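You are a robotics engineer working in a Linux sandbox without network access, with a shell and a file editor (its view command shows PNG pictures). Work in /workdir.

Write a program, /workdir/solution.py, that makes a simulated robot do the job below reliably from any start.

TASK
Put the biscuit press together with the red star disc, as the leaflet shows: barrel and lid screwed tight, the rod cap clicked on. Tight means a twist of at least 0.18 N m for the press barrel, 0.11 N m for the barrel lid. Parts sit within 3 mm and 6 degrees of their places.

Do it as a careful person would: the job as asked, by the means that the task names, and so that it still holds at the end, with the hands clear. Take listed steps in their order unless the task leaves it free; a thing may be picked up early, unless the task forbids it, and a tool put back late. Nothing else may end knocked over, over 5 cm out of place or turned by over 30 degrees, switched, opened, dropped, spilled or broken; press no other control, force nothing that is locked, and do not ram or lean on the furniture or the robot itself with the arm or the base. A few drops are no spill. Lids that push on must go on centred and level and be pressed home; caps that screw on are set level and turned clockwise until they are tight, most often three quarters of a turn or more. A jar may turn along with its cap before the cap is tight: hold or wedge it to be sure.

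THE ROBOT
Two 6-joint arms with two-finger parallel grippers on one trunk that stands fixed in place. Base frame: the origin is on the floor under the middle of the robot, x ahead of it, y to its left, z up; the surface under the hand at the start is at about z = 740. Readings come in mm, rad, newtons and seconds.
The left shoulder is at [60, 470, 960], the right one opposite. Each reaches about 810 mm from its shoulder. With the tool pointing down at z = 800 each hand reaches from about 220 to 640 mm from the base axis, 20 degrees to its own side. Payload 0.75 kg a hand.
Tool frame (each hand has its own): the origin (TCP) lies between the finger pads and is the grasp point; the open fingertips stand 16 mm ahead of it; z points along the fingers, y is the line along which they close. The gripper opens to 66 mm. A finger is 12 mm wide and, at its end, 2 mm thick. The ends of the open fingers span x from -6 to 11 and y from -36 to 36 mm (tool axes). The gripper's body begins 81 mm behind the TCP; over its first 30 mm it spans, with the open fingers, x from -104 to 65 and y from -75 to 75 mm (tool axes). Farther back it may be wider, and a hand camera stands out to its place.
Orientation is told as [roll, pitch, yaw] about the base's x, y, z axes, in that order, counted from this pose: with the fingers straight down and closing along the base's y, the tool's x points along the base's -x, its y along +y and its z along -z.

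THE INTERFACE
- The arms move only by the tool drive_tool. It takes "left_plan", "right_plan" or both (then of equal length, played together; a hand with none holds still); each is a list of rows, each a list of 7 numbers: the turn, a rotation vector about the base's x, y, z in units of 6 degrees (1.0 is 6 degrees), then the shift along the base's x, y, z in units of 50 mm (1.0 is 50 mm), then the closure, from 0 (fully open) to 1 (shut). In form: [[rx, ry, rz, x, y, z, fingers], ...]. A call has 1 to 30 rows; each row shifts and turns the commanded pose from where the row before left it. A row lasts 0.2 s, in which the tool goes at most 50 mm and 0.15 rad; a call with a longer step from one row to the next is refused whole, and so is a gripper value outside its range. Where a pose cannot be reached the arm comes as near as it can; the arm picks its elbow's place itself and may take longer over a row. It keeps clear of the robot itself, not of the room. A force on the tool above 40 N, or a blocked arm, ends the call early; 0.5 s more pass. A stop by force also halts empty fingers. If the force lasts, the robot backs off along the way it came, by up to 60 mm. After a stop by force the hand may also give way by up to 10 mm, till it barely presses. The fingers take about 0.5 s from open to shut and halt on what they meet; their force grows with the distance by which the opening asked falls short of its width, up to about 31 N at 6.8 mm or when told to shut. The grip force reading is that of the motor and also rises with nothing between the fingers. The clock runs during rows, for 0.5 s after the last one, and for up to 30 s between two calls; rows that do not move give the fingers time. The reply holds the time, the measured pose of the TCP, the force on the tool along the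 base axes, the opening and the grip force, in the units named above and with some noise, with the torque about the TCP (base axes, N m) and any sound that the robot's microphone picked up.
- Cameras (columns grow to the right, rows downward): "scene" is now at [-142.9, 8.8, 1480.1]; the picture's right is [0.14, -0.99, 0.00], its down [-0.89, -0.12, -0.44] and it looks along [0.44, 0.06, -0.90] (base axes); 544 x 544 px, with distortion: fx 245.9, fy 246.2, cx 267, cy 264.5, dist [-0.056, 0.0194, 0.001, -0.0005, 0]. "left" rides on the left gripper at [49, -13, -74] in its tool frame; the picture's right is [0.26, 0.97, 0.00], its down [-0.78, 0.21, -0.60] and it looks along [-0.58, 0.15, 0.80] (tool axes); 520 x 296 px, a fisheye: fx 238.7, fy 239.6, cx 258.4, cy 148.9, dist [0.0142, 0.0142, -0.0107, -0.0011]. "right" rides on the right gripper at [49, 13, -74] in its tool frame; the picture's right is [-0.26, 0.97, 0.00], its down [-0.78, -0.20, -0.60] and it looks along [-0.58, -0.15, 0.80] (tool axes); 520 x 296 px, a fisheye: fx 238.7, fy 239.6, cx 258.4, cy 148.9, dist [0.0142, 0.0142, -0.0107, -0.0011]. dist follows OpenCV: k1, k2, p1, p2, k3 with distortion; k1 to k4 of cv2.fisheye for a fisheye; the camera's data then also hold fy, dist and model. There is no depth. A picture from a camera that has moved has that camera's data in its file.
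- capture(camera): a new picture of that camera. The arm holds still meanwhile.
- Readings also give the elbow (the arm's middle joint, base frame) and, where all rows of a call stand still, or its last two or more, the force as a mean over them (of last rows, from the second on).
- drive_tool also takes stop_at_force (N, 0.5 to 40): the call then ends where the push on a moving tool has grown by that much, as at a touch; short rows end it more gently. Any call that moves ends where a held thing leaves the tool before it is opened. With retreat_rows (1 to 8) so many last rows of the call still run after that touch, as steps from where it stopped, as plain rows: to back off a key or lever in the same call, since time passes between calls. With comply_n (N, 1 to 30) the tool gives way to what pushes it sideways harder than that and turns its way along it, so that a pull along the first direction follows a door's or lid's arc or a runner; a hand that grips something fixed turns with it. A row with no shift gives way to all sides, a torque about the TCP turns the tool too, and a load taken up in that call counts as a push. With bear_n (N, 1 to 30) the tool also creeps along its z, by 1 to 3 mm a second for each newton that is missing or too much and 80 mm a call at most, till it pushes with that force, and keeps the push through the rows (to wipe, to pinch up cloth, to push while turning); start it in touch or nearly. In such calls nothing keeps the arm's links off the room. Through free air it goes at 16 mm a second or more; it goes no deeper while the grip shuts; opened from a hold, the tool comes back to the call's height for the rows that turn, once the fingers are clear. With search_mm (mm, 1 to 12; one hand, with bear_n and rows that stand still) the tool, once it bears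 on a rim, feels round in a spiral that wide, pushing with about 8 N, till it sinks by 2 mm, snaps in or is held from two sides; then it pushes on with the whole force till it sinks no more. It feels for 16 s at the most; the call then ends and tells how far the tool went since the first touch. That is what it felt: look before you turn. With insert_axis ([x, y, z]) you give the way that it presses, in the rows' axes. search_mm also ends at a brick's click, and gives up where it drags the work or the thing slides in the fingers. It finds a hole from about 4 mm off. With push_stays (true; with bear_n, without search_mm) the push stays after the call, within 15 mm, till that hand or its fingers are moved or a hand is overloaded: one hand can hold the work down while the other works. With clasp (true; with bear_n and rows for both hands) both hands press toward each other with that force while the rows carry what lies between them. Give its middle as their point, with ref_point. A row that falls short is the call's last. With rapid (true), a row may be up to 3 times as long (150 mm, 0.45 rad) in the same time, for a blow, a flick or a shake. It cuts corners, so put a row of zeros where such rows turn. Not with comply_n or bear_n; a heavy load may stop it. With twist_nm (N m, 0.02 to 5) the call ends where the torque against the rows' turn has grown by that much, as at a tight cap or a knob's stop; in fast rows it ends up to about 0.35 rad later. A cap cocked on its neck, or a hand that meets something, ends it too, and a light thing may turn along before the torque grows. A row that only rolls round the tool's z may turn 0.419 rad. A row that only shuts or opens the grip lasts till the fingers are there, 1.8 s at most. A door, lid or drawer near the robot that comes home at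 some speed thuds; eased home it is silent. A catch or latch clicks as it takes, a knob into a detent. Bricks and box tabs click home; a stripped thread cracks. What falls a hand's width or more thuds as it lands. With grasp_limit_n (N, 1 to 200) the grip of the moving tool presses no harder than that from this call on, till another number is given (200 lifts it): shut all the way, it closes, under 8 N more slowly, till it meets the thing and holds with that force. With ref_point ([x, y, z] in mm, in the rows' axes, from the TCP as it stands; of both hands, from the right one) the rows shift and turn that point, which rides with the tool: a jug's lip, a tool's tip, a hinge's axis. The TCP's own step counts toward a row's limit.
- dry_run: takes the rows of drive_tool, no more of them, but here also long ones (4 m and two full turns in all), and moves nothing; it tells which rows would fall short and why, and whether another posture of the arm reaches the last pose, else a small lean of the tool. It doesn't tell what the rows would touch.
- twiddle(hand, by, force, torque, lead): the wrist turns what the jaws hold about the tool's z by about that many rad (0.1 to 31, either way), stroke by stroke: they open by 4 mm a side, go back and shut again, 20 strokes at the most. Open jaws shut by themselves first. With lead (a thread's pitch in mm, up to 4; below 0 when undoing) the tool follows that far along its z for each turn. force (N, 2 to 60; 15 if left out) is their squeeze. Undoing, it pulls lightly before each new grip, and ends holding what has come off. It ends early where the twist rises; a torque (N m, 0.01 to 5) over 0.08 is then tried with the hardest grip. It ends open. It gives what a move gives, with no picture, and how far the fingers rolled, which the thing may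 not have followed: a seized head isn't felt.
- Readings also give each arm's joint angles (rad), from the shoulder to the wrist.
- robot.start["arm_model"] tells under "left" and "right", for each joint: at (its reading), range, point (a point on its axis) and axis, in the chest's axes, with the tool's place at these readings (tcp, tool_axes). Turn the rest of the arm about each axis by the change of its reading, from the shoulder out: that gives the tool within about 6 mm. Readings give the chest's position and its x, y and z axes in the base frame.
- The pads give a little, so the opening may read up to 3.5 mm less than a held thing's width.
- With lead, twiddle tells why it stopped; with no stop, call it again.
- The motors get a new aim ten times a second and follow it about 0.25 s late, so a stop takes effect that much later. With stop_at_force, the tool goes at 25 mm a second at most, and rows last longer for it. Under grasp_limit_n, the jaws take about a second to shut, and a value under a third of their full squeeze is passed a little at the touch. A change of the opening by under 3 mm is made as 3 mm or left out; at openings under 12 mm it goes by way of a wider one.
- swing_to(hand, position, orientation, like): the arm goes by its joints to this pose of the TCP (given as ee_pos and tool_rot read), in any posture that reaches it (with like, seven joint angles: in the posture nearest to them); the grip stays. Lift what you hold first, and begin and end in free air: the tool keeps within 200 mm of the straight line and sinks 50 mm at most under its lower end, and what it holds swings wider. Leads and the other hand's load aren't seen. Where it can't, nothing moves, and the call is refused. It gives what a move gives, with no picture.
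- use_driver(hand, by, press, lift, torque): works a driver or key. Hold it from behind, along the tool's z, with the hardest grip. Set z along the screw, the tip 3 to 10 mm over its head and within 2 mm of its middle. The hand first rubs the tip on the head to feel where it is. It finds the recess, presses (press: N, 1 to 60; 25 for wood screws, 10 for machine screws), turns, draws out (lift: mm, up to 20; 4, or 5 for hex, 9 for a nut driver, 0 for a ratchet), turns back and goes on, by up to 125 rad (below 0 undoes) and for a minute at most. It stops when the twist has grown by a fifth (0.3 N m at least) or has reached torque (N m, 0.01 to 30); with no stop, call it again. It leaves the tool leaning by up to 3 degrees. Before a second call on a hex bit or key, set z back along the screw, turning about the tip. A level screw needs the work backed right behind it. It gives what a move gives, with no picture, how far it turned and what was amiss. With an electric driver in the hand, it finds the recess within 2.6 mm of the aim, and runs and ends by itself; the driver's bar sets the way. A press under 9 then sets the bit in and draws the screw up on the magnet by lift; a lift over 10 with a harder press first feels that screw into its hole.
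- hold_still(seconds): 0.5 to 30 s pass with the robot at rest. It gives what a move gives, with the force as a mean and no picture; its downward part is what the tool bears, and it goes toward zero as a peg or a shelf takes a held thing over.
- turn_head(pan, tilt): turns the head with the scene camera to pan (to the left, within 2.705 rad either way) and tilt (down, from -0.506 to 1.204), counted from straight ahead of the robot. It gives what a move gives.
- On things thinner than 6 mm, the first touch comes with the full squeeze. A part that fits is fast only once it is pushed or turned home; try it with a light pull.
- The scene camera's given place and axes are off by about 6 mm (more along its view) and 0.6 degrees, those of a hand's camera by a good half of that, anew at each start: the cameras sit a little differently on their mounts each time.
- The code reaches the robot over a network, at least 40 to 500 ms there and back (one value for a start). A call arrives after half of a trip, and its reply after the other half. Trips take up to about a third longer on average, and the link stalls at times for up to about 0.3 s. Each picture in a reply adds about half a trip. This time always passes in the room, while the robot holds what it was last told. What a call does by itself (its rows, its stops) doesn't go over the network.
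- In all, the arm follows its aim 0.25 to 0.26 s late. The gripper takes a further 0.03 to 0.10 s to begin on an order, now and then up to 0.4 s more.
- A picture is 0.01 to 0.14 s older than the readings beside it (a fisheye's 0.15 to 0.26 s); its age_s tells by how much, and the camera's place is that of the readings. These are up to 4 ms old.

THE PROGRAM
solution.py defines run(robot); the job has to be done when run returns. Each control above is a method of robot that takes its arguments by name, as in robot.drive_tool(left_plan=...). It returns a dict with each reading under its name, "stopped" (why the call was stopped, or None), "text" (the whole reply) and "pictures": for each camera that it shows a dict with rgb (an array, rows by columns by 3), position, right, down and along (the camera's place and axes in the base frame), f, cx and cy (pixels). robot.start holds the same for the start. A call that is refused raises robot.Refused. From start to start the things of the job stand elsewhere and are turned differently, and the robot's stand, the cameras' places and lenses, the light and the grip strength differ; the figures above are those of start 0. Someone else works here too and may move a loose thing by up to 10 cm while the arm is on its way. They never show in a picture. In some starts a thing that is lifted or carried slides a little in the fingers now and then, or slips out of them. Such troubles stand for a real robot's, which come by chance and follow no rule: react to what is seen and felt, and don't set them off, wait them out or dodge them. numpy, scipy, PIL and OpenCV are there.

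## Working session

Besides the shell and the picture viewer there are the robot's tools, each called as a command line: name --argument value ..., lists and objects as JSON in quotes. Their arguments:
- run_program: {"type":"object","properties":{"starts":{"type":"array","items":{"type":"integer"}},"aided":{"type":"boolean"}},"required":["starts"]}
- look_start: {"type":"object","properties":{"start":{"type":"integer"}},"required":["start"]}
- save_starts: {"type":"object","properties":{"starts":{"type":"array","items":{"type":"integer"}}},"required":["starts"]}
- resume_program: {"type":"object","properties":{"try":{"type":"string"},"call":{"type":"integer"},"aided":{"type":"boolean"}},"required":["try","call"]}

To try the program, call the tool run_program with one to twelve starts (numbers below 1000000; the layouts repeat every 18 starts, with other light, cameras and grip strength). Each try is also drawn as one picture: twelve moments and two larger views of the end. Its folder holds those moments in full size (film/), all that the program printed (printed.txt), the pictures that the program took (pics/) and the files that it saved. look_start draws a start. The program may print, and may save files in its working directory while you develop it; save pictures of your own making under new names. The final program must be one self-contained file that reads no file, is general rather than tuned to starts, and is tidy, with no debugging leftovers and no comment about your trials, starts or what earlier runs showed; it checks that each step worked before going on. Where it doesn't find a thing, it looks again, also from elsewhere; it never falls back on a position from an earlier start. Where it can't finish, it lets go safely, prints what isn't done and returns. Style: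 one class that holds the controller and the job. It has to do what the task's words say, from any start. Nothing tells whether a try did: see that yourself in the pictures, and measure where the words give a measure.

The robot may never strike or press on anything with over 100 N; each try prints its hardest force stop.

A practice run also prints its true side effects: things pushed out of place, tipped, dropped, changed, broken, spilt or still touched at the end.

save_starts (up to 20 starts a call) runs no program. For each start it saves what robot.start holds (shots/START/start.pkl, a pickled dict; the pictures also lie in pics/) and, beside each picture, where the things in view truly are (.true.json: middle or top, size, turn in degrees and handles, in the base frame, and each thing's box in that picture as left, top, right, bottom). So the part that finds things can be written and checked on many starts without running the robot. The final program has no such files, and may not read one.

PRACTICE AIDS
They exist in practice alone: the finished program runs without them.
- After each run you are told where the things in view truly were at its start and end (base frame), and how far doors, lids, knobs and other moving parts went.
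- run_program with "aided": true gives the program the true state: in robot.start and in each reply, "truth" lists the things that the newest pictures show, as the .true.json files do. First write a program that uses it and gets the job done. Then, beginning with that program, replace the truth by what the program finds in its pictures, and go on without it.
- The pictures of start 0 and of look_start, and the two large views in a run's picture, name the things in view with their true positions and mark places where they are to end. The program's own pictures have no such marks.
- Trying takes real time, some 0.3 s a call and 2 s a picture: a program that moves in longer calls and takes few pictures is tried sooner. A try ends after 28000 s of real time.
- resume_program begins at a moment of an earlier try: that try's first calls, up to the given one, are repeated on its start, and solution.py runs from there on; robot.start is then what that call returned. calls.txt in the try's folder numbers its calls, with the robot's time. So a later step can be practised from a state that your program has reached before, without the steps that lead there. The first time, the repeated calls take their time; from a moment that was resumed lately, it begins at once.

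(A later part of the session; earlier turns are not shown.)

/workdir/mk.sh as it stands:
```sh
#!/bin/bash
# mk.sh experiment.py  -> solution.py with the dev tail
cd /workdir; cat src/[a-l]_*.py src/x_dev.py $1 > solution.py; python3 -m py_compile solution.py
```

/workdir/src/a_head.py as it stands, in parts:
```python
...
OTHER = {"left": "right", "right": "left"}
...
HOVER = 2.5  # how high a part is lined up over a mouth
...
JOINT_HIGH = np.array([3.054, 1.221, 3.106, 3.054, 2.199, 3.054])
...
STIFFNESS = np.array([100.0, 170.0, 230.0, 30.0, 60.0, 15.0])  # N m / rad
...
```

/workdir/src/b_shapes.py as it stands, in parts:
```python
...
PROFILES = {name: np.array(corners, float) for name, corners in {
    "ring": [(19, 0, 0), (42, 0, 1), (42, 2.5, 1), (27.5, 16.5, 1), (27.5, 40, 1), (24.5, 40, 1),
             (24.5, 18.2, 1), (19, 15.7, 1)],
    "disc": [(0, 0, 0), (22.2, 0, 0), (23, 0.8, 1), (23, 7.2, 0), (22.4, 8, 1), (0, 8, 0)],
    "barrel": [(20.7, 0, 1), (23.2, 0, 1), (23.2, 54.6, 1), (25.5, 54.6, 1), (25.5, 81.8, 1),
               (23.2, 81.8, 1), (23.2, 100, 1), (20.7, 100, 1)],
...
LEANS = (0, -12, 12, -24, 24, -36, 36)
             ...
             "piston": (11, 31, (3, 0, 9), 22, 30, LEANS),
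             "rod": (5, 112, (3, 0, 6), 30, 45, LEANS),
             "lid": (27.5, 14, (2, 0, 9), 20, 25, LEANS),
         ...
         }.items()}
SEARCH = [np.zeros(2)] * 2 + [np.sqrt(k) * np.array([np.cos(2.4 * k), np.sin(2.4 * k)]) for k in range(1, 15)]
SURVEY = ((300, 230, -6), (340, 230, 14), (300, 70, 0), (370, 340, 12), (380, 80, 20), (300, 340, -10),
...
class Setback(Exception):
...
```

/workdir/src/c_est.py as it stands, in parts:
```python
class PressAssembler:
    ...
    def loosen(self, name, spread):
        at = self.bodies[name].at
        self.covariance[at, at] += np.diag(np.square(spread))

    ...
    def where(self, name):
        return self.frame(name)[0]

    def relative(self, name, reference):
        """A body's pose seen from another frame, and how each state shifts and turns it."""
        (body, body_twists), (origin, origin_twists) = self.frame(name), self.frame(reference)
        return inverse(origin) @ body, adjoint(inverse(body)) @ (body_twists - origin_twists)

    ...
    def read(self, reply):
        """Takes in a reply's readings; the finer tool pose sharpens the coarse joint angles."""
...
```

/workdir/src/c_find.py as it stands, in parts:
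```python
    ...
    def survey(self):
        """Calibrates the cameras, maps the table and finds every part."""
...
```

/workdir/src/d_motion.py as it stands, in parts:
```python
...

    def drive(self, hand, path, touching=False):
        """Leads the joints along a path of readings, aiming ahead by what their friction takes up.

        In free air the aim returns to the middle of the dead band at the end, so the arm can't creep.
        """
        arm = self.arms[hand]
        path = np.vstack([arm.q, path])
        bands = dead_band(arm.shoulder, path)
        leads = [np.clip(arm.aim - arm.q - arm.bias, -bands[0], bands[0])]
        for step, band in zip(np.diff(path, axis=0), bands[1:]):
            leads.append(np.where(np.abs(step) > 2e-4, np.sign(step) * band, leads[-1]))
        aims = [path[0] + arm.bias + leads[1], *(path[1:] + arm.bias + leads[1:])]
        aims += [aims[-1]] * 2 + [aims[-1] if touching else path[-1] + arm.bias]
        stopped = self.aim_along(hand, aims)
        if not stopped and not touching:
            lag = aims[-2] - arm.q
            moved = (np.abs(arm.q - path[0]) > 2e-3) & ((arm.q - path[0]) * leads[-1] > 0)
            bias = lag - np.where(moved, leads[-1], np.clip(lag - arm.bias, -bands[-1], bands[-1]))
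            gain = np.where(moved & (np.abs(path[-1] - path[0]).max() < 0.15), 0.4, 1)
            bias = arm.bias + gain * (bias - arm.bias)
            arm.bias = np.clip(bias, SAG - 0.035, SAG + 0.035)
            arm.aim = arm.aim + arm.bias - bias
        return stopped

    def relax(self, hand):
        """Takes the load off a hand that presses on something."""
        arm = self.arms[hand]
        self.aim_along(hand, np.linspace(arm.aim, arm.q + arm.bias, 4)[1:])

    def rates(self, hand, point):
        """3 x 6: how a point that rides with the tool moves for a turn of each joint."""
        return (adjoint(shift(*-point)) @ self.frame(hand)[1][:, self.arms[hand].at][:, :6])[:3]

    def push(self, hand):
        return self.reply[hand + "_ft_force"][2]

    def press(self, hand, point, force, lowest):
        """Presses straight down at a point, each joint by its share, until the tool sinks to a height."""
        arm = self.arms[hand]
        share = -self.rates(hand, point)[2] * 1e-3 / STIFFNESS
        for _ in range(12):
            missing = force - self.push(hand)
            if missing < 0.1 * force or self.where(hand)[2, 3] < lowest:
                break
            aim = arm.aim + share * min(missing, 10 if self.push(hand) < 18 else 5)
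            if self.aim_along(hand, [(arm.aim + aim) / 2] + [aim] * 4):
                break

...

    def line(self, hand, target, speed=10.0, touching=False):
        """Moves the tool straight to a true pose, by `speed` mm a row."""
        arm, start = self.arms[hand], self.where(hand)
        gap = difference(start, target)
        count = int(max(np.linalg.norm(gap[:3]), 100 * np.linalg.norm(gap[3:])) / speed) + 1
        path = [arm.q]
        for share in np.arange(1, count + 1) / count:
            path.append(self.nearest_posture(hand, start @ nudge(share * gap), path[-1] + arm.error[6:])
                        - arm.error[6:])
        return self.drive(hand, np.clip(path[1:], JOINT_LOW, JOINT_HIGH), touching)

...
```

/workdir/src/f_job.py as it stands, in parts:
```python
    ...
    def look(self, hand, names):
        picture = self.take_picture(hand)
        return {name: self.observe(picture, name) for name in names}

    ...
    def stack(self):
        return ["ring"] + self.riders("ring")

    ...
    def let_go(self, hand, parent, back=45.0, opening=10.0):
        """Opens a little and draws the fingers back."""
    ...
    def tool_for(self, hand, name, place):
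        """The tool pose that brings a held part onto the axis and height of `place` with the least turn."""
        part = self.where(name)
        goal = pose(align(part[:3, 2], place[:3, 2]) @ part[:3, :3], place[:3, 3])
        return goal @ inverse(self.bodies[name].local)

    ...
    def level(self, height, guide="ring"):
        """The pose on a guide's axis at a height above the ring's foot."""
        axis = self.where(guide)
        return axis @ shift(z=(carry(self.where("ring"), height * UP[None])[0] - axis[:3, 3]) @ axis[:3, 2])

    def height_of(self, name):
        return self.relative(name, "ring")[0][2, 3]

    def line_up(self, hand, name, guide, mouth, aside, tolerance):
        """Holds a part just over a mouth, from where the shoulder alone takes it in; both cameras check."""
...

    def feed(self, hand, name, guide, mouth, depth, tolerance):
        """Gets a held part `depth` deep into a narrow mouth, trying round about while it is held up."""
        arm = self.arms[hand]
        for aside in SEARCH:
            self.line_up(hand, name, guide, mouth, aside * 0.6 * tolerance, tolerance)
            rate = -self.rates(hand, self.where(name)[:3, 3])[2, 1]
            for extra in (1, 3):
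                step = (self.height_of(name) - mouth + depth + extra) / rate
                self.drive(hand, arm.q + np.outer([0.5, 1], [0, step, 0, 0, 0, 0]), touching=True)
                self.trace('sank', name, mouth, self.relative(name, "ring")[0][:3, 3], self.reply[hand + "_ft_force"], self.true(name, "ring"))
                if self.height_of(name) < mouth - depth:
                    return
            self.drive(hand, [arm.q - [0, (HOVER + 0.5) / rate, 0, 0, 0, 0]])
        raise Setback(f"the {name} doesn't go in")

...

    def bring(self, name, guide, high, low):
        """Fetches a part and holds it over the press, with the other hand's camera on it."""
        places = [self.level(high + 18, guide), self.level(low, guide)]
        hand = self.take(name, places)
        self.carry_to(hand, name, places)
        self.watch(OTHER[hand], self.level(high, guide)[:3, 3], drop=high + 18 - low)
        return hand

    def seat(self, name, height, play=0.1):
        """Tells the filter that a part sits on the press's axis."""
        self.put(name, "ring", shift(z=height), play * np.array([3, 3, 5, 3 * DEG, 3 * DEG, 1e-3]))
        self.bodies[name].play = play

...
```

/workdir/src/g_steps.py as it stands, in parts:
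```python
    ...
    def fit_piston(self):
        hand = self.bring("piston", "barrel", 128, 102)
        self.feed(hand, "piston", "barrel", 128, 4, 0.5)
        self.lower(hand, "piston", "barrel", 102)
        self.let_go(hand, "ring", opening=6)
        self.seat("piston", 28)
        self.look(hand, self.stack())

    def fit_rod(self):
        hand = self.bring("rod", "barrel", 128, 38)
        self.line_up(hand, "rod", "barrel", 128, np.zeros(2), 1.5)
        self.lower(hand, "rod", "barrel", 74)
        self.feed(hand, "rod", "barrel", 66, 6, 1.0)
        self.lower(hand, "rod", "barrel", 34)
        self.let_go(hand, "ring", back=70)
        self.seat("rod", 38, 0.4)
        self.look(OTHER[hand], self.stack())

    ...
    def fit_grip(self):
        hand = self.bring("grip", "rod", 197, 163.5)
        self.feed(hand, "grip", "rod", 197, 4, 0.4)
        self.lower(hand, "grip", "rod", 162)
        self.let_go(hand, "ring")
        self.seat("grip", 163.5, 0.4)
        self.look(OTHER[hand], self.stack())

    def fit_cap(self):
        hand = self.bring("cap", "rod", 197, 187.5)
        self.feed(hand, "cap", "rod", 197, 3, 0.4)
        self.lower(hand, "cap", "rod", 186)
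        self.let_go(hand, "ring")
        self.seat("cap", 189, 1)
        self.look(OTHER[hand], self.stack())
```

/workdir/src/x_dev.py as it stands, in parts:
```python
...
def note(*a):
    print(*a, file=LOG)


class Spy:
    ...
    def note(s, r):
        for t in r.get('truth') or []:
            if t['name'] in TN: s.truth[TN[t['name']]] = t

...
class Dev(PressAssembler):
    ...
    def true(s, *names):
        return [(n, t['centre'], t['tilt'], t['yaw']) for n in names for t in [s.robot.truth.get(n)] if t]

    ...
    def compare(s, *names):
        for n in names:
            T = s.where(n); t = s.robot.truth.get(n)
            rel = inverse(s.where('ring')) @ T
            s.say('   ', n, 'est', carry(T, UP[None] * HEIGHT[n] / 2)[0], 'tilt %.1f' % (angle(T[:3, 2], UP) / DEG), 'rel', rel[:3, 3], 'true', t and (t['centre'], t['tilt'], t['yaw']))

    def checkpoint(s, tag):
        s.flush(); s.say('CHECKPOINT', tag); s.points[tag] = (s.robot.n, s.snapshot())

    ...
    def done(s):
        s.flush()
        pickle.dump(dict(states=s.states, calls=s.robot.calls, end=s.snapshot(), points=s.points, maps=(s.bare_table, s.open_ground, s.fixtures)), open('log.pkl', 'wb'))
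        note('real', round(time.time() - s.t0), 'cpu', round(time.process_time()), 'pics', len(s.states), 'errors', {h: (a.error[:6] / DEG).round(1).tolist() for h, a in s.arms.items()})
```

```bash
cd /workdir && python3 - <<'EOF'
def sub(f,a,b,n=1):
    s=open('src/'+f).read(); assert s.count(a)>=1,(f,a); open('src/'+f,'w').write(s.replace(a,b) if n==0 else s.replace(a,b,n))
sub('d_motion.py','def drive(self, hand, path, touching=False):','def drive(self, hand, path, touching=False, load=0.0):')
sub('d_motion.py','''        aims = [path[0] + arm.bias + leads[1], *(path[1:] + arm.bias + leads[1:])]
''','''        aims = list(path + arm.bias + np.array([leads[1], *leads[1:]]) + load)
''')
sub('d_motion.py','''    def push(self, hand):''','''    def share(self, hand, point):
        """How far each joint's aim must lead it for a push of one newton straight down at a point."""
        return -self.rates(hand, point)[2] * 1e-3 / STIFFNESS

    def push(self, hand):''')
sub('d_motion.py','''        share = -self.rates(hand, point)[2] * 1e-3 / STIFFNESS
''','''        share = self.share(hand, point)
''')
sub('d_motion.py','def line(self, hand, target, speed=10.0, touching=False):','def line(self, hand, target, speed=10.0, touching=False, load=0.0):')
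sub('d_motion.py','JOINT_LOW, JOINT_HIGH), touching)','JOINT_LOW, JOINT_HIGH), touching, load)')
s=open('src/f_job.py').read()
a=s.index('    def feed('); b=s.index('    def bring(')
s=s[:a]+'''    def feed(self, hand, name, guide, mouth, depth, tolerance, force=0.0):
        """Gets a held part `depth` deep into a narrow mouth, trying round about while it is held up."""
        arm = self.arms[hand]
        for aside in SEARCH:
            self.line_up(hand, name, guide, mouth, aside * 0.6 * tolerance, tolerance)
            rate = -self.rates(hand, self.where(name)[:3, 3])[2, 1]
            for extra in (1, 3):
                step = (self.height_of(name) - mouth + depth + extra) / rate
                self.drive(hand, arm.q + np.outer([0.5, 1], [0, step, 0, 0, 0, 0]), touching=True)
                self.trace('sank', name, mouth, self.relative(name, "ring")[0][:3, 3], self.reply[hand + "_ft_force"], self.true(name, "ring"))
                if self.height_of(name) < mouth - depth:
                    return
            if force:
                lowest = self.where(hand)[2, 3] - (self.height_of(name) - mouth + depth)
                self.press(hand, self.where(name)[:3, 3], force, lowest)
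                self.trace('pressed', name, mouth, self.relative(name, "ring")[0][:3, 3], self.reply[hand + "_ft_force"], self.true(name, "ring"))
                if self.height_of(name) < mouth - depth:
                    return
                self.relax(hand)
            self.drive(hand, [arm.q - [0, (mouth + HOVER - min(self.height_of(name), mouth)) / rate, 0, 0, 0, 0]])
        raise Setback(f"the {name} doesn't go in")

    def lower(self, hand, name, guide, height, force=0.0):
        """Lowers a held part along its guide in stages, until it is at a height or held up against a force."""
        load = min(max(self.push(hand) - 3, 0), force)
        for _ in range(30):
            before = self.height_of(name)
            stage = max(height, before - (12 if load < 18 else 6))
            self.line(hand, self.tool_for(hand, name, self.level(stage, guide)), speed=4, touching=True,
                      load=load * self.share(hand, self.where(name)[:3, 3]))
            self.trace('lowered', name, stage, load, self.relative(name, "ring")[0][:3, 3], self.reply[hand + "_ft_force"], self.true(name, "ring"))
            now = self.height_of(name)
            if now < height + 1.5 or now > before - 2 and (load >= force or self.push(hand) > force + 3):
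                break
            load = np.clip(load + 0.45 * (now - stage), 0, force)
        return self.height_of(name)

'''+s[b:]
open('src/f_job.py','w').write(s)
sub('b_shapes.py','"rod": (5, 112, (3, 0, 6), 30, 45, LEANS),','"rod": (3.3, 140, (3, 0, 6), 32, 45, LEANS),')
sub('g_steps.py','''        self.feed(hand, "piston", "barrel", 128, 4, 0.5)
        self.lower(hand, "piston", "barrel", 102)
        self.let_go(hand, "ring", opening=6)
        self.seat("piston", 28)
        self.look(hand, self.stack())
''','''        self.feed(hand, "piston", "barrel", 128, 6, 0.7, 28)
        height = self.lower(hand, "piston", "barrel", 103, 28)
        self.let_go(hand, "ring", opening=6)
        self.seat("piston", height)
        self.loosen("piston", [0, 0, 4, 0, 0, 0])
        self.look(OTHER[hand], self.stack())
        self.look(hand, self.stack())
''')
sub('g_steps.py','''        hand = self.bring("rod", "barrel", 128, 38)
        self.line_up(hand, "rod", "barrel", 128, np.zeros(2), 1.5)
        self.lower(hand, "rod", "barrel", 74)
        self.feed(hand, "rod", "barrel", 66, 6, 1.0)
        self.lower(hand, "rod", "barrel", 34)
        self.let_go(hand, "ring", back=70)
        self.seat("rod", 38, 0.4)
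''','''        mouth = self.height_of("piston") + 38
        hand = self.bring("rod", "piston", mouth, 38)
        self.feed(hand, "rod", "piston", mouth, 7, 1.0, 12)
        self.lower(hand, "rod", "barrel", 28, 30)
        self.let_go(hand, "ring")
        self.seat("piston", 28)
        self.seat("rod", 38, 0.4)
''')
sub('g_steps.py','''        self.feed(hand, "grip", "rod", 197, 4, 0.4)
        self.lower(hand, "grip", "rod", 162)''','''        self.feed(hand, "grip", "rod", 197, 5, 0.5, 12)
        self.lower(hand, "grip", "rod", 160, 12)''')
sub('g_steps.py','''        self.lower(hand, "cap", "rod", 186)''','''        self.lower(hand, "cap", "rod", 184, 12)''')
EOF
cat > e5.py <<'EOF'


def run(robot):
    a = Dev(robot)
    try:
        a.survey(); a.compare(*[n for n in a.bodies if n in PROFILES and n != 'socket']); a.checkpoint('survey')
        for step in 'place_ring fit_disc fit_barrel tighten_barrel fit_piston fit_rod fit_lid tighten_lid fit_grip fit_cap'.split():
            getattr(a, step)()
            a.compare(*a.stack()); a.checkpoint(step)
    except Exception:
        note(traceback.format_exc())
    a.done()
EOF
sed -i 's/for k in range(1, 15)\]/for k in range(1, 8)]/' src/b_shapes.py; ./mk.sh e5.py
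```

```text
(no output)
```

run_program --starts '[39,41,36,40,43,45]' --aided true

```text
start 39: the program ran to its end; ended at 1104 s after 706 calls; force stops 1, the hardest at 40 N; side effects: press rod is still touched; press lid is still touched; press barrel is still touched; picture: runs/018_start39/film.png
truly, at the start (base frame, mm): biscuit press foot ring middle [360.0, -16.0, 760.0], turned -42.0 degrees; red star disc middle [289.0, 249.0, 760.0], turned -87.0 degrees; piston middle [397.0, 174.0, 767.0], turned 94.0 degrees; plunger rod middle [413.0, -266.0, 827.0], turned -87.0 degrees; wooden palm grip middle [467.0, -305.0, 760.0], turned -109.0 degrees; press barrel middle [483.0, 379.0, 765.0], turned -79.0 degrees; barrel lid middle [459.0, -153.0, 758.0], turned 4.0 degrees; rod cap middle [381.0, -150.0, 756.0], turned 159.0 degrees; yellow round disc middle [293.0, 184.0, 760.0], turned -87.0 degrees; parts board middle [355.0, -214.0, 759.0], turned -87.0 degrees; parts board middle [349.0, 253.0, 748.0], turned -87.0 degrees; leaflet middle [610.0, 20.0, 873.0], turned -90.0 degrees; blue flower disc middle [286.0, 314.0, 760.0], turned -87.0 degrees
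truly, at the end (base frame, mm): biscuit press foot ring middle [296.0, 18.0, 767.0], turned -91.0 degrees; piston middle [306.0, 34.0, 853.0], turned 31.0 degrees; plunger rod middle [313.0, 74.0, 916.0], turned -40.0 degrees; wooden palm grip middle [467.0, -305.0, 760.0], turned -109.0 degrees; press barrel middle [303.0, 26.0, 824.0], turned 171.0 degrees; barrel lid middle [344.0, -34.0, 880.0], turned -28.0 degrees; rod cap middle [381.0, -150.0, 756.0], turned 159.0 degrees; yellow round disc middle [293.0, 184.0, 760.0], turned -87.0 degrees; parts board middle [355.0, -214.0, 759.0], turned -87.0 degrees; leaflet middle [610.0, 20.0, 873.0], turned -90.0 degrees; parts board middle [349.0, 253.0, 748.0], turned -87.0 degrees; blue flower disc middle [286.0, 314.0, 760.0], turned -87.0 degrees

start 41: the program ran to its end; ended at 1042 s after 509 calls; force stops 0; side effects: none; picture: runs/018_start41/film.png
truly, at the start (base frame, mm): biscuit press foot ring middle [434.0, 28.0, 760.0], turned -135.0 degrees; red star disc middle [390.0, 240.0, 760.0], turned -90.0 degrees; piston middle [495.0, 195.0, 767.0], turned -90.0 degrees; plunger rod middle [505.0, -255.0, 827.0], turned -90.0 degrees; wooden palm grip middle [442.0, -240.0, 760.0], turned 10.0 degrees; press barrel middle [523.0, 311.0, 773.0], turned 73.0 degrees; barrel lid middle [534.0, -126.0, 758.0], turned 95.0 degrees; rod cap middle [370.0, -242.0, 756.0], turned -122.0 degrees; yellow round disc middle [390.0, 175.0, 760.0], turned -90.0 degrees; parts board middle [450.0, 240.0, 748.0], turned -90.0 degrees; blue flower disc middle [390.0, 305.0, 760.0], turned -90.0 degrees; parts board middle [450.0, -200.0, 759.0], turned -90.0 degrees; leaflet middle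 [699.0, -27.0, 873.0], turned -90.0 degrees
truly, at the end (base frame, mm): biscuit press foot ring middle [298.0, -31.0, 760.0], turned 28.0 degrees; plunger rod middle [298.0, -31.0, 861.0], turned -118.0 degrees; wooden palm grip middle [298.0, -31.0, 919.0], turned 5.0 degrees; press barrel middle [298.0, -31.0, 818.0], turned 126.0 degrees; barrel lid middle [298.0, -31.0, 866.0], turned -150.0 degrees; rod cap middle [298.0, -31.0, 939.0], turned -77.0 degrees; yellow round disc middle [390.0, 175.0, 760.0], turned -90.0 degrees; parts board middle [450.0, 240.0, 748.0], turned -90.0 degrees; parts board middle [450.0, -200.0, 759.0], turned -90.0 degrees; blue flower disc middle [390.0, 305.0, 760.0], turned -90.0 degrees; leaflet middle [699.0, -27.0, 873.0], turned -90.0 degrees

start 36: the program ran to its end; ended at 427 s after 188 calls; force stops 0; side effects: none; picture: runs/018_start36/film.png
truly, at the start (base frame, mm): biscuit press foot ring middle [360.0, 102.0, 760.0], turned -166.0 degrees; red star disc middle [290.0, 290.0, 760.0], turned -90.0 degrees; piston middle [470.0, 222.0, 765.0], turned -105.0 degrees; plunger rod middle [405.0, -205.0, 827.0], turned -90.0 degrees; wooden palm grip middle [277.0, -72.0, 760.0], turned -72.0 degrees; press barrel middle [424.0, 386.0, 773.0], turned -26.0 degrees; barrel lid middle [427.0, -48.0, 758.0], turned -13.0 degrees; rod cap middle [361.0, -84.0, 756.0], turned -23.0 degrees; parts board middle [350.0, -150.0, 759.0], turned -90.0 degrees; yellow round disc middle [290.0, 225.0, 760.0], turned -90.0 degrees; parts board middle [350.0, 290.0, 748.0], turned -90.0 degrees; blue flower disc middle [290.0, 355.0, 760.0], turned -90.0 degrees; leaflet middle [610.0, 70.0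, 873.0], turned -90.0 degrees
truly, at the end (base frame, mm): biscuit press foot ring middle [310.0, 27.0, 760.0], turned 48.0 degrees; red star disc middle [311.0, 27.0, 764.0], turned 168.0 degrees; piston middle [470.0, 222.0, 765.0], turned -105.0 degrees; plunger rod middle [405.0, -205.0, 827.0], turned -90.0 degrees; wooden palm grip middle [277.0, -72.0, 760.0], turned -72.0 degrees; press barrel middle [310.0, 27.0, 818.0], turned 111.0 degrees; barrel lid middle [427.0, -48.0, 758.0], turned -13.0 degrees; rod cap middle [361.0, -84.0, 756.0], turned -23.0 degrees; parts board middle [350.0, -150.0, 759.0], turned -90.0 degrees; yellow round disc middle [290.0, 225.0, 760.0], turned -90.0 degrees; leaflet middle [610.0, 70.0, 873.0], turned -90.0 degrees; parts board middle [350.0, 290.0, 748.0], turned -90.0 degrees; blue flower disc middle [290.0, 355.0, 760.0], turned -90.0 degrees

start 40: the program ran to its end; ended at 99 s after 47 calls; force stops 0; side effects: none; picture: runs/018_start40/film.png
truly, at the start (base frame, mm): biscuit press foot ring middle [422.0, 60.0, 760.0], turned -114.0 degrees; red star disc middle [390.0, 240.0, 760.0], turned -90.0 degrees; piston middle [559.0, 355.0, 764.0], turned 72.0 degrees; plunger rod middle [505.0, -255.0, 827.0], turned -90.0 degrees; wooden palm grip middle [356.0, -315.0, 757.0], turned -124.0 degrees; press barrel middle [534.0, 263.0, 773.0], turned -17.0 degrees; barrel lid middle [520.0, -60.0, 750.0], turned 45.0 degrees; rod cap middle [417.0, -304.0, 756.0], turned 32.0 degrees; parts board middle [450.0, -200.0, 759.0], turned -90.0 degrees; yellow round disc middle [390.0, 175.0, 760.0], turned -90.0 degrees; blue flower disc middle [390.0, 305.0, 760.0], turned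 -90.0 degrees; parts board middle [450.0, 240.0, 748.0], turned -90.0 degrees; leaflet middle [710.0, -78.0, 873.0], turned -93.0 degrees
truly, at the end (base frame, mm): biscuit press foot ring middle [314.0, 0.0, 760.0], turned -158.0 degrees; red star disc middle [385.0, 235.0, 760.0], turned -90.0 degrees; piston middle [559.0, 355.0, 764.0], turned 72.0 degrees; plunger rod middle [505.0, -255.0, 827.0], turned -90.0 degrees; wooden palm grip middle [356.0, -315.0, 757.0], turned -124.0 degrees; press barrel middle [534.0, 263.0, 773.0], turned -17.0 degrees; barrel lid middle [520.0, -60.0, 750.0], turned 45.0 degrees; rod cap middle [417.0, -304.0, 756.0], turned 32.0 degrees; yellow round disc middle [390.0, 175.0, 760.0], turned -90.0 degrees; blue flower disc middle [390.0, 305.0, 760.0], turned -90.0 degrees; parts board middle [450.0, 240.0, 748.0], turned -90.0 degrees; parts board middle [450.0, -200.0, 759.0], turned -90.0 degrees; leaflet middle [710.0, -78.0, 873.0], turned -93.0 degrees

start 43: the program ran to its end; ended at 150 s after 68 calls; force stops 0; side effects: none; picture: runs/018_start43/film.png
truly, at the start (base frame, mm): biscuit press foot ring middle [365.0, 43.0, 760.0], turned -15.0 degrees; red star disc middle [290.0, 240.0, 760.0], turned -90.0 degrees; piston middle [355.0, 195.0, 767.0], turned -123.0 degrees; plunger rod middle [405.0, -255.0, 827.0], turned -90.0 degrees; wooden palm grip middle [408.0, -315.0, 757.0], turned 128.0 degrees; press barrel middle [496.0, 234.0, 765.0], turned 0.0 degrees; barrel lid middle [452.0, -94.0, 755.0], turned -99.0 degrees; rod cap middle [350.0, -298.0, 756.0], turned -13.0 degrees; yellow round disc middle [290.0, 175.0, 760.0], turned -90.0 degrees; parts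 board middle [350.0, 240.0, 748.0], turned -90.0 degrees; blue flower disc middle [290.0, 305.0, 760.0], turned -90.0 degrees; parts board middle [350.0, -200.0, 759.0], turned -90.0 degrees; leaflet middle [610.0, 20.0, 873.0], turned -90.0 degrees
truly, at the end (base frame, mm): biscuit press foot ring middle [310.0, -1.0, 760.0], turned -60.0 degrees; red star disc middle [309.0, -1.0, 764.0], turned -107.0 degrees; piston middle [355.0, 195.0, 767.0], turned -123.0 degrees; plunger rod middle [405.0, -255.0, 827.0], turned -90.0 degrees; wooden palm grip middle [408.0, -315.0, 757.0], turned 128.0 degrees; press barrel middle [496.0, 234.0, 765.0], turned 0.0 degrees; barrel lid middle [452.0, -94.0, 755.0], turned -99.0 degrees; parts board middle [350.0, -200.0, 759.0], turned -90.0 degrees; yellow round disc middle [290.0, 175.0, 760.0], turned -90.0 degrees; parts board middle [350.0, 240.0, 748.0], turned -90.0 degrees; leaflet middle [610.0, 20.0, 873.0], turned -90.0 degrees; blue flower disc middle [290.0, 305.0, 760.0], turned -90.0 degrees

start 45: the program ran to its end; ended at 1066 s after 529 calls; force stops 0; side effects: none; picture: runs/018_start45/film.png
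truly, at the start (base frame, mm): biscuit press foot ring middle [335.0, 8.0, 760.0], turned 156.0 degrees; red star disc middle [290.0, 190.0, 760.0], turned -90.0 degrees; piston middle [471.0, 156.0, 764.0], turned 150.0 degrees; plunger rod middle [415.0, -306.0, 827.0], turned -92.0 degrees; wooden palm grip middle [340.0, -179.0, 760.0], turned -145.0 degrees; press barrel middle [368.0, 221.0, 773.0], turned -174.0 degrees; barrel lid middle [444.0, -184.0, 758.0], turned -156.0 degrees; rod cap middle [266.0, -342.0, 756.0], turned -2.0 degrees; parts board middle [361.0, -250.0, 759.0], turned -92.0 degrees; yellow round disc middle [290.0, 125.0, 760.0], turned -90.0 degrees; parts board middle [350.0, 190.0, 748.0], turned -90.0 degrees; blue flower disc middle [290.0, 255.0, 760.0], turned -90.0 degrees; leaflet middle [602.0, 71.0, 873.0], turned -90.0 degrees
truly, at the end (base frame, mm): biscuit press foot ring middle [304.0, 18.0, 760.0], turned -15.0 degrees; plunger rod middle [304.0, 18.0, 861.0], turned -97.0 degrees; wooden palm grip middle [304.0, 19.0, 919.0], turned -142.0 degrees; press barrel middle [304.0, 18.0, 818.0], turned 80.0 degrees; barrel lid middle [304.0, 18.0, 866.0], turned -19.0 degrees; rod cap middle [304.0, 18.0, 939.0], turned -77.0 degrees; yellow round disc middle [290.0, 125.0, 760.0], turned -90.0 degrees; parts board middle [350.0, 190.0, 748.0], turned -90.0 degrees; blue flower disc middle [290.0, 255.0, 760.0], turned -90.0 degrees; leaflet middle [602.0, 71.0, 873.0], turned -90.0 degrees; parts board middle [361.0, -250.0, 759.0], turned -92.0 degrees
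```

```bash
cd /workdir; for d in runs/018_*; do echo $d; grep -h CHECKPOINT $d/log.txt | tail -1; tail -2 $d/log.txt | cut -c1-200; grep -h 'Setback\|Error' $d/log.txt | tail -1; done
```

```text
runs/018_start36
#188 t426 CHECKPOINT tighten_barrel

real 671 cpu 60 pics 37 errors {'left': [-1.2, 0.5, -0.7, 1.7, -1.5, 3.4], 'right': [0.7, 0.4, -0.7, -3.4, 1.7, 3.8]}
<run_path>.Setback: the piston can't be taken as it lies
runs/018_start39
#311 t623 CHECKPOINT fit_rod

real 2669 cpu 122 pics 150 errors {'left': [-1.1, 0.3, -0.1, 4.1, -1.7, 4.0], 'right': [0.1, -0.2, 0.2, 1.0, -3.0, 0.8]}
<run_path>.Setback: the lid doesn't go in
runs/018_start40
#33 t74 CHECKPOINT place_ring

real 149 cpu 17 pics 14 errors {'left': [-1.8, -0.3, 0.5, 4.5, -0.1, -2.4], 'right': [0.6, -0.1, 0.0, -0.0, -1.4, 1.0]}
<run_path>.Setback: the fingers don't hold the disc
runs/018_start41
#509 t1042 CHECKPOINT fit_cap
#509 t1042 CHECKPOINT fit_cap
real 1774 cpu 82 pics 97 errors {'left': [1.8, -0.2, -0.0, -3.6, 1.8, 1.1], 'right': [1.1, 0.1, -0.0, -1.8, -0.9, -1.2]}
runs/018_start43
#68 t150 CHECKPOINT fit_disc

real 242 cpu 25 pics 22 errors {'left': [-0.6, 0.6, -1.2, 1.1, 2.6, 2.9], 'right': [1.2, 0.1, -0.0, -2.8, 0.4, -0.8]}
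<run_path>.Setback: the barrel can't be taken as it lies
runs/018_start45
#529 t1066 CHECKPOINT fit_cap
#529 t1066 CHECKPOINT fit_cap
real 1916 cpu 91 pics 111 errors {'left': [-0.2, -0.0, 0.4, 1.3, 1.6, 2.0], 'right': [0.5, 0.3, -0.4, -0.5, 0.8, -0.6]}
```

```bash
cd /workdir && sed -n '/CHECKPOINT tighten_barrel/,$p' runs/018_start41/log.txt | sed "s/, ('ring', \[/ R[/; s/\.0,/,/g; s/\.0\]/]/g; s/'//g" | grep -v ' est ' | cut -c1-170
```

```text
#183 t390 CHECKPOINT tighten_barrel
#183 t390 plan piston left cost 0.3 lean -12 w 42 [-0.6  0.5  1.6  0.2  0.8 -0.4]
#188 t413 l piston 0.72/326 d0.4,1.4 s0
#189 t413 l piston 0.73/389 d0.5,0.1 s1
#193 t418 l piston 0.71/457 d0.2,0.1 s0
#196 t424 grip piston at [0.1 0.1 1.2] axis [-11.9   0.1 -56. ]
#197 t425    width 20.2 21.8
#199 t428 l piston 0.58/365 d0.6,0.2 s0
#207 t450 r barrel 0.49/463 d6.1,2.2 s8 | piston 0.59/166 d4.7,1.5 s4
#208 t450 l ring 0.28/51 d7.2,0.7 s11 | barrel 0.46/321 d1.7,0.4 s6 | piston 0.58/366 d0.6,0.3 s1
#208 t450 miss [-2.1  5.4 20.1] 0.44
#212 t458 r barrel 0.52/450 d1.8,0.2 s63 | piston 0.50/147 d0.9,1.4 s1
#213 t458 l ring 0.53/81 d2,0.2 s8 | barrel 0.49/357 d1.9,0.5 s16 | piston 0.59/366 d0.7,0.4 s0
#213 t458 miss [ 0.  -0.1  2. ] 0.41
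#214 t461 sank piston 128 [  0.4  -0.3 125. ] [-1.6, 4.8, 5.3] [(piston, [310, -17, 882], 1, -135.0) R[310, -17, 760], 0, 104.0)]
#215 t462 sank piston 128 [  0.6  -0.4 124.7] [-0.9, 2, 6.7] [(piston, [310, -17, 882], 1, -135.0) R[310, -17, 760], 0, 104.0)]
#216 t464 pressed piston 128 [ -2.1   0.1 110.3] [1, -2.7, 10.8] [(piston, [310, -16, 868], 2, -132.0) R[310, -17, 760], 0, 104.0)]
#217 t466 lowered piston 103 7.8 [ -0.6  -0.2 108.9] [-0.4, 0.1, 11.1] [(piston, [310, -17, 867], 3, -131.0) R[310, -17, 760], 0, 104.0)]
#218 t468 lowered piston 103 10.45 [-0.8 -0.5 95. ] [-0.7, 2, 10.7] [(piston, [310, -17, 853], 2, -131.0) R[310, -17, 760], 0, 104.0)]
#222 t474 r barrel 0.53/430 d1.9,0.4 s13 | piston 0.80/89 d8.2,3.9 s11
#223 t474 l ring 0.59/161 d1.8,0.1 s1 | barrel 0.58/415 d1.3,0.7 s25 | piston 0.58/209 d1.9,1.1 s6
#223 t474 CHECKPOINT fit_piston
#223 t474 plan rod right cost 0.7 lean -12 w 26.6 [ 0.5  0.3  1.5 -0.   1.1  0.3]
#231 t497 r rod 0.64/182 d2.5,0.5 s0
#232 t497 r rod 0.68/215 d1.3,1.0 s1
#236 t503 r rod 0.75/262 d1.2,2.2 s6
#239 t508 grip rod at [0.4 0.4 0.9] axis [-11.7   0.4 -56.1]
#240 t510    width 6.1 21.9
#242 t513 r rod 0.78/235 d2.2,2.0 s1
#249 t531 l barrel 0.50/404 d4.1,0.3 s4 | piston 0.54/91 d1.9,3.2 s8 | rod 0.58/195 d2.4,0.3 s2
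#250 t531 r barrel 0.70/49 d4,0.5 s5 | piston 0.46/49 d1.2,0.4 s2 | rod 0.78/229 d0.8,0.3 s27
#250 t531 miss [-0.4  2.6 14.8] 0.54
#253 t536 l barrel 0.49/401 d1.2,0.5 s4 | piston 0.52/90 d0.3,3.4 s1 | rod 0.62/189 d1.2,0.5 s4
#254 t536 r barrel 0.65/67 d1.4,0.1 s2 | piston 0.57/92 d0.6,0.4 s1 | rod 0.76/225 d0.2,0.5 s15
#254 t536 miss [0.1 0.3 1.8] 0.38
#255 t539 sank rod 131.96 [ -0.2  -0.2 127. ] [-0.6, -0.7, 1.2] [(rod, [309, -16, 948], 0, -45.0) R[310, -17, 760], 0, 105.0)]
#256 t541 sank rod 131.96 [  0.4  -2.4 119.8] [-1.9, -4.3, -2.3] [(rod, [309, -16, 941], 1, -45.0) R[310, -17, 760], 0, 105.0)]
#257 t544 lowered rod 107.75 0 [ -1.4   0.8 109.6] [2.7, 4.8, -0.8] [(rod, [309, -17, 930], 0, -44.0) R[310, -17, 760], 0, 105.0)]
#258 t546 lowered rod 97.58 0.82 [ -1.    4.3 101.4] [1.1, 1.7, 10.3] [(rod, [310, -16, 922], 1, -43.0) R[310, -17, 760], 0, 105.0)]
#259 t548 lowered rod 89.36 2.52 [-1.6  4.4 95.4] [-0.3, 0, 10.7] [(rod, [310, -16, 916], 1, -43.0) R[310, -17, 760], 0, 105.0)]
#260 t550 lowered rod 83.35 5.22 [-0.7  2.4 85.2] [0.8, 0.8, 10.5] [(rod, [310, -17, 906], 0, -44.0) R[310, -17, 760], 0, 105.0)]
#261 t553 lowered rod 73.18 6.04 [-0.2  0.8 72.7] [0.6, 0.6, 10.1] [(rod, [309, -17, 894], 0, -44.0) R[310, -17, 760], 0, 105.0)]
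#262 t555 lowered rod 60.74 5.84 [-0.2  0.2 60.9] [0.8, 1, 10.2] [(rod, [309, -17, 882], 0, -44.0) R[310, -17, 760], 0, 105.0)]
#263 t557 lowered rod 48.91 5.92 [-0.4  0.4 49. ] [1.3, 0.6, 10] [(rod, [309, -17, 870], 0, -44.0) R[310, -17, 760], 0, 105.0)]
#264 t560 lowered rod 36.99 5.96 [-0.4  2.3 39.9] [0.7, 1.6, 15.1] [(rod, [310, -17, 861], 0, -43.0) R[310, -17, 760], 0, 105.0)]
#265 t562 lowered rod 28 7.27 [-0.   4.9 34.6] [0.5, 1.3, 22.6] [(rod, [311, -16, 861], 1, -42.0) R[310, -17, 760], 0, 105.0)]
#266 t564 lowered rod 28 10.23 [-0.3  2.9 34.6] [1.7, 1.5, 27.1] [(rod, [310, -17, 861], 0, -42.0) R[310, -17, 760], 0, 105.0)]
#267 t566 lowered rod 28 13.22 [-0.1  2.3 34.5] [2.5, 0.5, 30.5] [(rod, [310, -17, 861], 0, -42.0) R[310, -17, 760], 0, 105.0)]
#268 t567 lowered rod 28 16.17 [-0.   2.2 34.5] [1.3, 0.3, 33.3] [(rod, [310, -17, 861], 0, -42.0) R[310, -17, 760], 0, 105.0)]
#272 t573 l barrel 0.51/423 d1,0.6 s3 | rod 0.72/109 d30.8,4.2 s30
#272 t573 CHECKPOINT fit_rod
#272 t573 plan lid right cost 0.7 lean -12 w 66.0 [ 0.6  0.8  1.2  0.   1.  -0.2]
#281 t599 r lid 0.75/261 d2.3,0.9 s1
#282 t599 r lid 0.70/310 d0.9,0.3 s0
#286 t605 r lid 0.59/357 d0.6,0.5 s1
#288 t609 grip lid at [-0.1  0.1  0.7] axis [-12.2   0.2 -56. ]
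#289 t610    width 53.5 22.2
#291 t613 r lid 0.62/310 d0.7,0.3 s0
#299 t636 l barrel 0.55/172 d17.3,0.3 s8 | rod 0.51/127 d3.4,1.9 s3 | lid 0.58/131 d7.3,0.4 s9
#300 t636 r barrel 0.70/150 d1.8,1.2 s1 | piston 0.34/29 d0.3,0.6 s0 | rod 0.41/98 d2.2,0.6 s1 | lid 0.70/308 d0.2,0.2 s0
#300 t636 miss [22.  -5.5 32.9] 1.68
#303 t642 l barrel 0.57/174 d0.8,0.2 s1 | rod 0.37/79 d0.9,0.2 s3 | lid 0.71/145 d1.1,0.2 s0
#304 t642 r ring 0.32/19 d0.2,0.3 s0 | barrel 0.62/198 d0.6,0.2 s1 | piston 0.33/35 d0.6,0.7 s1 | rod 0.46/100 d2.3,0.5 s7 | lid 0.70/308 d0,0.2 s0
#304 t642 miss [-0.9  0.7 -0.6] 0.47
#306 t647 sank lid 181 [  0.5  -0.2 175.8] [0.6, 0.1, 0.9] [(lid, [310, -17, 925], 1, 110.0) R[310, -17, 760], 0, 105.0)]
#307 t650 lowered lid 163.78 0 [ -0.4  -1.2 164.7] [2.7, 3.7, -0.6] [(lid, [309, -18, 914], 1, 110.0) R[310, -17, 760], 0, 105.0)]
#308 t652 lowered lid 153 0.0 [  0.2  -0.1 152.8] [0, 0.2, 2.1] [(lid, [310, -17, 902], 1, 110.0) R[310, -17, 760], 0, 105.0)]
#309 t652 l barrel 0.44/142 d1.5,0.5 s2 | rod 0.32/73 d0.6,0.1 s2 | lid 0.70/126 d0.8,0.3 s1
#310 t652 r ring 0.36/49 d1.8,0.5 s2 | barrel 0.43/246 d1.4,0.7 s1 | rod 0.68/97 d1.1,0.9 s6 | lid 0.66/287 d0.1,0.2 s0
#310 t652 miss [0.1 0.3 2.5] 0.27
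#316 t664 sank lid 147.5 [  0.2  -1.4 141.6] [0.3, 0.2, 0.7] [(lid, [309, -18, 891], 1, 110.0) R[310, -17, 760], 0, 105.0)]
#317 t666 lowered lid 133 0 [  0.3  -1.  130.8] [0.8, 0.7, 0.7] [(lid, [309, -18, 880], 0, 110.0) R[310, -17, 760], 0, 105.0)]
#318 t666 l barrel 0.48/45 d0.8,0.1 s2 | rod 0.52/86 d2,0.7 s15 | lid 0.67/106 d0.9,0.5 s1
#319 t666 r ring 0.49/124 d1.3,0.1 s5 | barrel 0.57/204 d3.3,0.8 s4 | rod 0.62/158 d1.4,1.6 s9 | lid 0.59/280 d0.2,0.3 s1
#319 t666 miss [-0.3 -2.1 -0.3] 0.34
#324 t673 l barrel 0.43/41 d0.5,0.1 s0 | rod 0.51/86 d1.6,0.9 s10 | lid 0.67/105 d1.1,0.2 s1
#325 t673 r ring 0.50/106 d0.6,0.4 s4 | barrel 0.60/216 d3,0.6 s4 | rod 0.67/158 d1.3,1.0 s10 | lid 0.62/269 d0.2,0.3 s1
#325 t673 miss [ 0.1 -0.9 -0.2] 0.04
#328 t680 sank lid 128 [  0.3  -0.6 124.1] [-1.4, -3.6, 3.3] [(lid, [310, -17, 874], 0, 110.0) R[310, -18, 760], 0, 105.0)]
#329 t682 lowered lid 120 0.0 [ -0.    0.8 124.2] [-1.5, -2.3, 13.3] [(lid, [311, -16, 874], 0, 110.0) R[310, -17, 760], 0, 104.0)]
#333 t688 l barrel 0.37/24 d0.6,0.1 s6 | lid 0.75/151 d1.3,0.4 s1 | rod 0.56/94 d1.5,0.7 s6
#333 t688 CHECKPOINT fit_lid
#333 t688 plan lid right cost 0.2 lean 0 w 66.0 [1.  0.6 1.1 0.  1.5 0. ]
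#338 t700 r lid 0.58/213 d1.3,0.8 s1
#339 t700 r lid 0.57/263 d0.8,0.7 s1
#341 t703 r lid 0.61/296 d0.5,0.4 s1
#343 t709 r ring 0.66/205 d3.9,1.1 s2 | barrel 0.44/126 d2.3,1.0 s6 | lid 0.56/305 d1,0.9 s2 | rod 0.47/176 d1.7,3.9 s28
#355 t731 turned -1.51 0.03 11.47 [308.7, -20.7, 885.8] [0.3, 1.6, 9.4] [(lid, [309, -19, 873], 0, 47.0) R[309, -19, 760], 0, 103.0)]
#356 t734 turned -0.41 0.04 13.01 [310.4, -22.3, 885] [2, 1.7, 9.7] [(lid, [309, -22, 873], 0, -16.0) R[309, -22, 760], 0, 102.0)]
#357 t736 turned 0.69 0.04 7.52 [310.8, -23.7, 884.6] [2, -0.1, 12.9] [(lid, [307, -22, 873], 1, -80.0) R[307, -23, 761], 1, 100.0)]
#358 t739 turned 1.79 0.04 6.15 [310.8, -25.1, 883.9] [-1.1, -2.6, 9] [(lid, [307, -21, 872], 1, -144.0) R[307, -23, 761], 1, 99.0)]
#360 t743 turned 2.59 0.01 10.25 [309, -26.2, 883.6] [-2.5, -7.1, 12] [(lid, [307, -21, 872], 1, 171.0) R[306, -22, 761], 1, 98.0)]
#365 t757 r ring 0.58/134 d8.6,0.8 s7 | barrel 0.47/114 d3.4,0.8 s36 | lid 0.52/318 d3.5,1.3 s4 | rod 0.41/187 d0.7,0.3 s14
#376 t777 turned -1.49 0.0 9.71 [305.9, -25.9, 887.1] [0.8, 1.3, 7.6] [(lid, [305, -23, 871], 0, 108.0) R[305, -23, 760], 0, 96.0)]
#378 t782 turned -0.39 0.0 9.0 [306.2, -26.8, 886.7] [0.7, -1.7, 8.8] [(lid, [305, -24, 870], 0, 45.0) R[305, -24, 760], 0, 94.0)]
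#380 t786 turned 0.71 0.03 7.74 [306.9, -27.9, 885.3] [2.1, 0.1, 13.6] [(lid, [305, -25, 870], 0, -19.0) R[305, -25, 760], 0, 93.0)]
#381 t789 turned 1.81 0.02 7.24 [306.7, -28.5, 884.5] [-0.8, -3.4, 7.7] [(lid, [305, -25, 869], 0, -82.0) R[305, -25, 760], 0, 93.0)]
#383 t792 turned 2.6 0.06 6.47 [306.1, -28.6, 883.7] [0.5, -0.5, 12.1] [(lid, [305, -25, 869], 0, -127.0) R[305, -25, 760], 0, 93.0)]
#388 t806 r ring 0.66/192 d5.1,0.8 s2 | barrel 0.56/76 d0.9,0.7 s7 | lid 0.57/303 d2.2,1.1 s4 | rod 0.40/191 d0.5,0.9 s12
#392 t814 turned -1.51 0.04 19.11 [304.2, -27.6, 884.1] [0.7, 1.7, 7.3] [(lid, [304, -25, 868], 0, 171.0) R[304, -26, 760], 0, 92.0)]
#394 t819 turned -0.41 0.01 14.71 [303.9, -28.4, 883.9] [1.5, -1.1, 10.6] [(lid, [302, -27, 868], 1, 107.0) R[303, -27, 760], 1, 90.0)]
#395 t821 turned 0.69 0.0 17.95 [303.4, -28.4, 883.6] [0, -2.2, 10.5] [(lid, [301, -26, 868], 2, 44.0) R[302, -28, 761], 1, 87.0)]
#396 t824 turned 1.79 0.03 16.61 [304.9, -29.4, 882.6] [1.1, -0.4, 11.8] [(lid, [302, -26, 868], 2, -19.0) R[302, -28, 761], 1, 86.0)]
#397 t826 turned 2.6 -0.01 13.99 [303.6, -30.9, 881.8] [-2.5, -4.9, 9.4] [(lid, [302, -27, 867], 1, -66.0) R[301, -28, 761], 1, 85.0)]
#402 t840 r ring 0.66/174 d4.9,0.5 s3 | barrel 0.53/84 d2.1,1.2 s4 | lid 0.54/312 d4.2,0.7 s4 | rod 0.39/201 d1.5,0.2 s17
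#407 t850 turned -1.52 0.17 13.34 [298.3, -30.5, 880.2] [-2.2, 0, 4.6] [(lid, [298, -29, 866], 0, -128.0) R[298, -29, 760], 0, 49.0)]
#409 t853 turned -1.33 0.32 26.93 [299.3, -31.2, 878.8] [0, 0.8, 19.7] [(lid, [298, -29, 866], 0, -139.0) R[298, -29, 760], 0, 39.0)]
#410 t854 turned -1.13 0.33 26.08 [299.8, -31.8, 877.9] [0.2, 1.7, 19.6] [(lid, [299, -30, 866], 0, -150.0) R[299, -30, 760], 0, 28.0)]
#414 t859 r ring 0.62/246 d5.8,0.6 s7 | barrel 0.48/42 d2.1,0.7 s3 | lid 0.63/261 d1.5,1.5 s16 | rod 0.54/184 d1.6,2.4 s21
#414 t859 CHECKPOINT tighten_lid
#414 t859 plan grip right cost 0.4 lean 0 w 66.0 [ 0.5  0.5  1.7  0.   1.  -1. ]
#419 t873 r grip 0.66/289 d2.8,0.7 s1
#420 t873 r grip 0.55/357 d0.5,0.9 s1
#423 t878 r grip 0.52/431 d0.6,0.3 s1
#429 t888 grip grip at [-0.2  0.2 -0. ] axis [ -0.1  -0.4 -57.3]
#430 t890    width 44.3 22.1
#432 t892 r grip 0.53/376 d0.4,1.4 s1
#436 t903 l ring 0.55/90 d3.2,0.5 s1 | barrel 0.52/113 d0.9,0.1 s1 | lid 0.65/118 d1.3,0.4 s1 | rod 0.60/67 d0.7,0.3 s0 | grip 0.41/122 d3.4,0.4 s1
#437 t903 r ring 0.59/122 d2.4,0.1 s2 | barrel 0.56/74 d3.3,1.8 s33 | lid 0.61/129 d1.4,0.5 s10 | grip 0.51/373 d0.6,1.2 s17
#437 t903 miss [-2.   2.4 11.7] 0.75
#443 t913 l ring 0.58/97 d1.4,0.2 s1 | barrel 0.52/113 d0.5,0.1 s1 | lid 0.66/119 d0.7,0.3 s0 | rod 0.60/60 d0.7,0.0 s0 | grip 0.40/124 d0.7,0.9 s1
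#444 t913 r ring 0.60/138 d1.1,0.6 s1 | barrel 0.39/68 d2.5,0.2 s10 | lid 0.61/126 d0.7,0.4 s1 | grip 0.53/373 d0.6,1.0 s18
#444 t913 miss [ 0.6 -0.3  1.8] 0.54
#449 t923 sank grip 197 [  0.6  -0.8 190.1] [0, 0.4, 0.9] [(grip, [298, -32, 942], 1, -5.0) R[298, -31, 760], 0, 28.0)]
#450 t925 lowered grip 178.05 0 [ -0.3  -0.9 179. ] [2.2, 4.5, 0.3] [(grip, [297, -31, 931], 1, -5.0) R[298, -31, 760], 0, 28.0)]
#451 t927 lowered grip 167.02 0.44 [  0.1   0.5 166.8] [1.4, 1.8, 12.1] [(grip, [299, -30, 919], 0, -5.0) R[298, -31, 760], 0, 28.0)]
#452 t929 lowered grip 160 0.35 [ -0.    1.2 163.2] [0.6, -0.7, 8.9] [(grip, [299, -30, 919], 1, 3.0) R[298, -31, 760], 0, 28.0)]
#453 t931 lowered grip 160 1.77 [ -0.5   0.5 163. ] [0.9, 1.7, 12.1] [(grip, [298, -30, 919], 0, 4.0) R[298, -31, 760], 0, 28.0)]
#454 t933 lowered grip 160 3.13 [  0.5   0.1 162.9] [0.6, 1.4, 13.7] [(grip, [298, -31, 919], 0, 4.0) R[298, -31, 760], 0, 28.0)]
#455 t934 lowered grip 160 4.44 [  0.2   0.5 162.7] [0.1, 1.2, 15.7] [(grip, [299, -30, 919], 0, 5.0) R[298, -31, 760], 0, 28.0)]
#459 t940 l ring 0.52/90 d0.5,0.2 s0 | barrel 0.52/110 d0.6,0.1 s0 | lid 0.56/109 d1.4,0.4 s1 | grip 0.43/166 d3.3,0.1 s3 | rod 0.50/35 d1.5,0.4 s1
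#459 t940 CHECKPOINT fit_grip
#459 t940 plan cap right cost 0.5 lean 0 w 40 [0.6 0.4 1.9 0.1 0.9 0.4]
#464 t957 r cap 0.61/144 d1.1,2.3 s0
#465 t957 r cap 0.63/175 d1,0.6 s0
#468 t961 r cap 0.56/204 d0.3,0.7 s1
#472 t968 grip cap at [-0.5  0.1  1.3] axis [ -0.1  -0.3 -57.3]
#473 t970    width 19.3 22.1
#475 t972 r cap 0.52/136 d0.4,1.2 s1
#484 t1002 l lid 0.65/136 d1.5,0.6 s1 | grip 0.45/265 d1.1,0.2 s0 | rod 0.46/56 d1.5,0.3 s1 | cap 0.66/73 d1.5,1.8 s1
#485 t1002 r ring 0.56/135 d1.8,0.3 s2 | barrel 0.47/56 d2.1,0.2 s51 | lid 0.61/114 d1.5,0.1 s46 | grip 0.64/208 d0.9,2.0 s3 | cap 0.47/136 d1.2,1.4 s1
#485 t1002 miss [-1.1  1.8 15.1] 0.46
#493 t1015 l lid 0.71/135 d1.1,0.5 s8 | grip 0.48/265 d0.9,0.9 s15 | rod 0.49/43 d0.8,0.4 s2 | cap 0.39/54 d0.4,1.0 s2
#494 t1015 r ring 0.53/144 d0.6,0.5 s0 | barrel 0.50/74 d2.3,1.4 s5 | lid 0.60/124 d0.3,0.2 s0 | grip 0.51/199 d0.6,1.8 s11 | cap 0.46/136 d1.3,1.3 s1
#494 t1015 miss [-0.5 -0.6  0.7] 0.4
#503 t1032 sank cap 197 [  1.   -0.2 193.4] [-0.2, -1, 0.2] [(cap, [298, -31, 942], 1, -77.0) R[298, -31, 760], 0, 28.0)]
#504 t1034 lowered cap 184 0 [  0.6   0.9 192. ] [2.6, 4.6, 2.9] [(cap, [299, -30, 941], 3, -77.0) R[298, -31, 760], 0, 28.0)]
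  #505 SOUND heard: snap
#505 t1036 lowered cap 184 3.62 [  0.3   0.9 190.5] [1.1, 0.5, 17] [(cap, [298, -30, 939], 0, -77.0) R[298, -31, 760], 0, 28.0)]
#509 t1042 l lid 0.68/133 d1,0.4 s0 | grip 0.48/241 d0.5,0.6 s1 | cap 0.50/101 d4.7,2.0 s1 | rod 0.54/32 d0.7,0.0 s0
#509 t1042 CHECKPOINT fit_cap
real 1774 cpu 82 pics 97 errors {left: [1.8, -0.2, -0, -3.6, 1.8, 1.1], right: [1.1, 0.1, -0, -1.8, -0.9, -1.2]}
```

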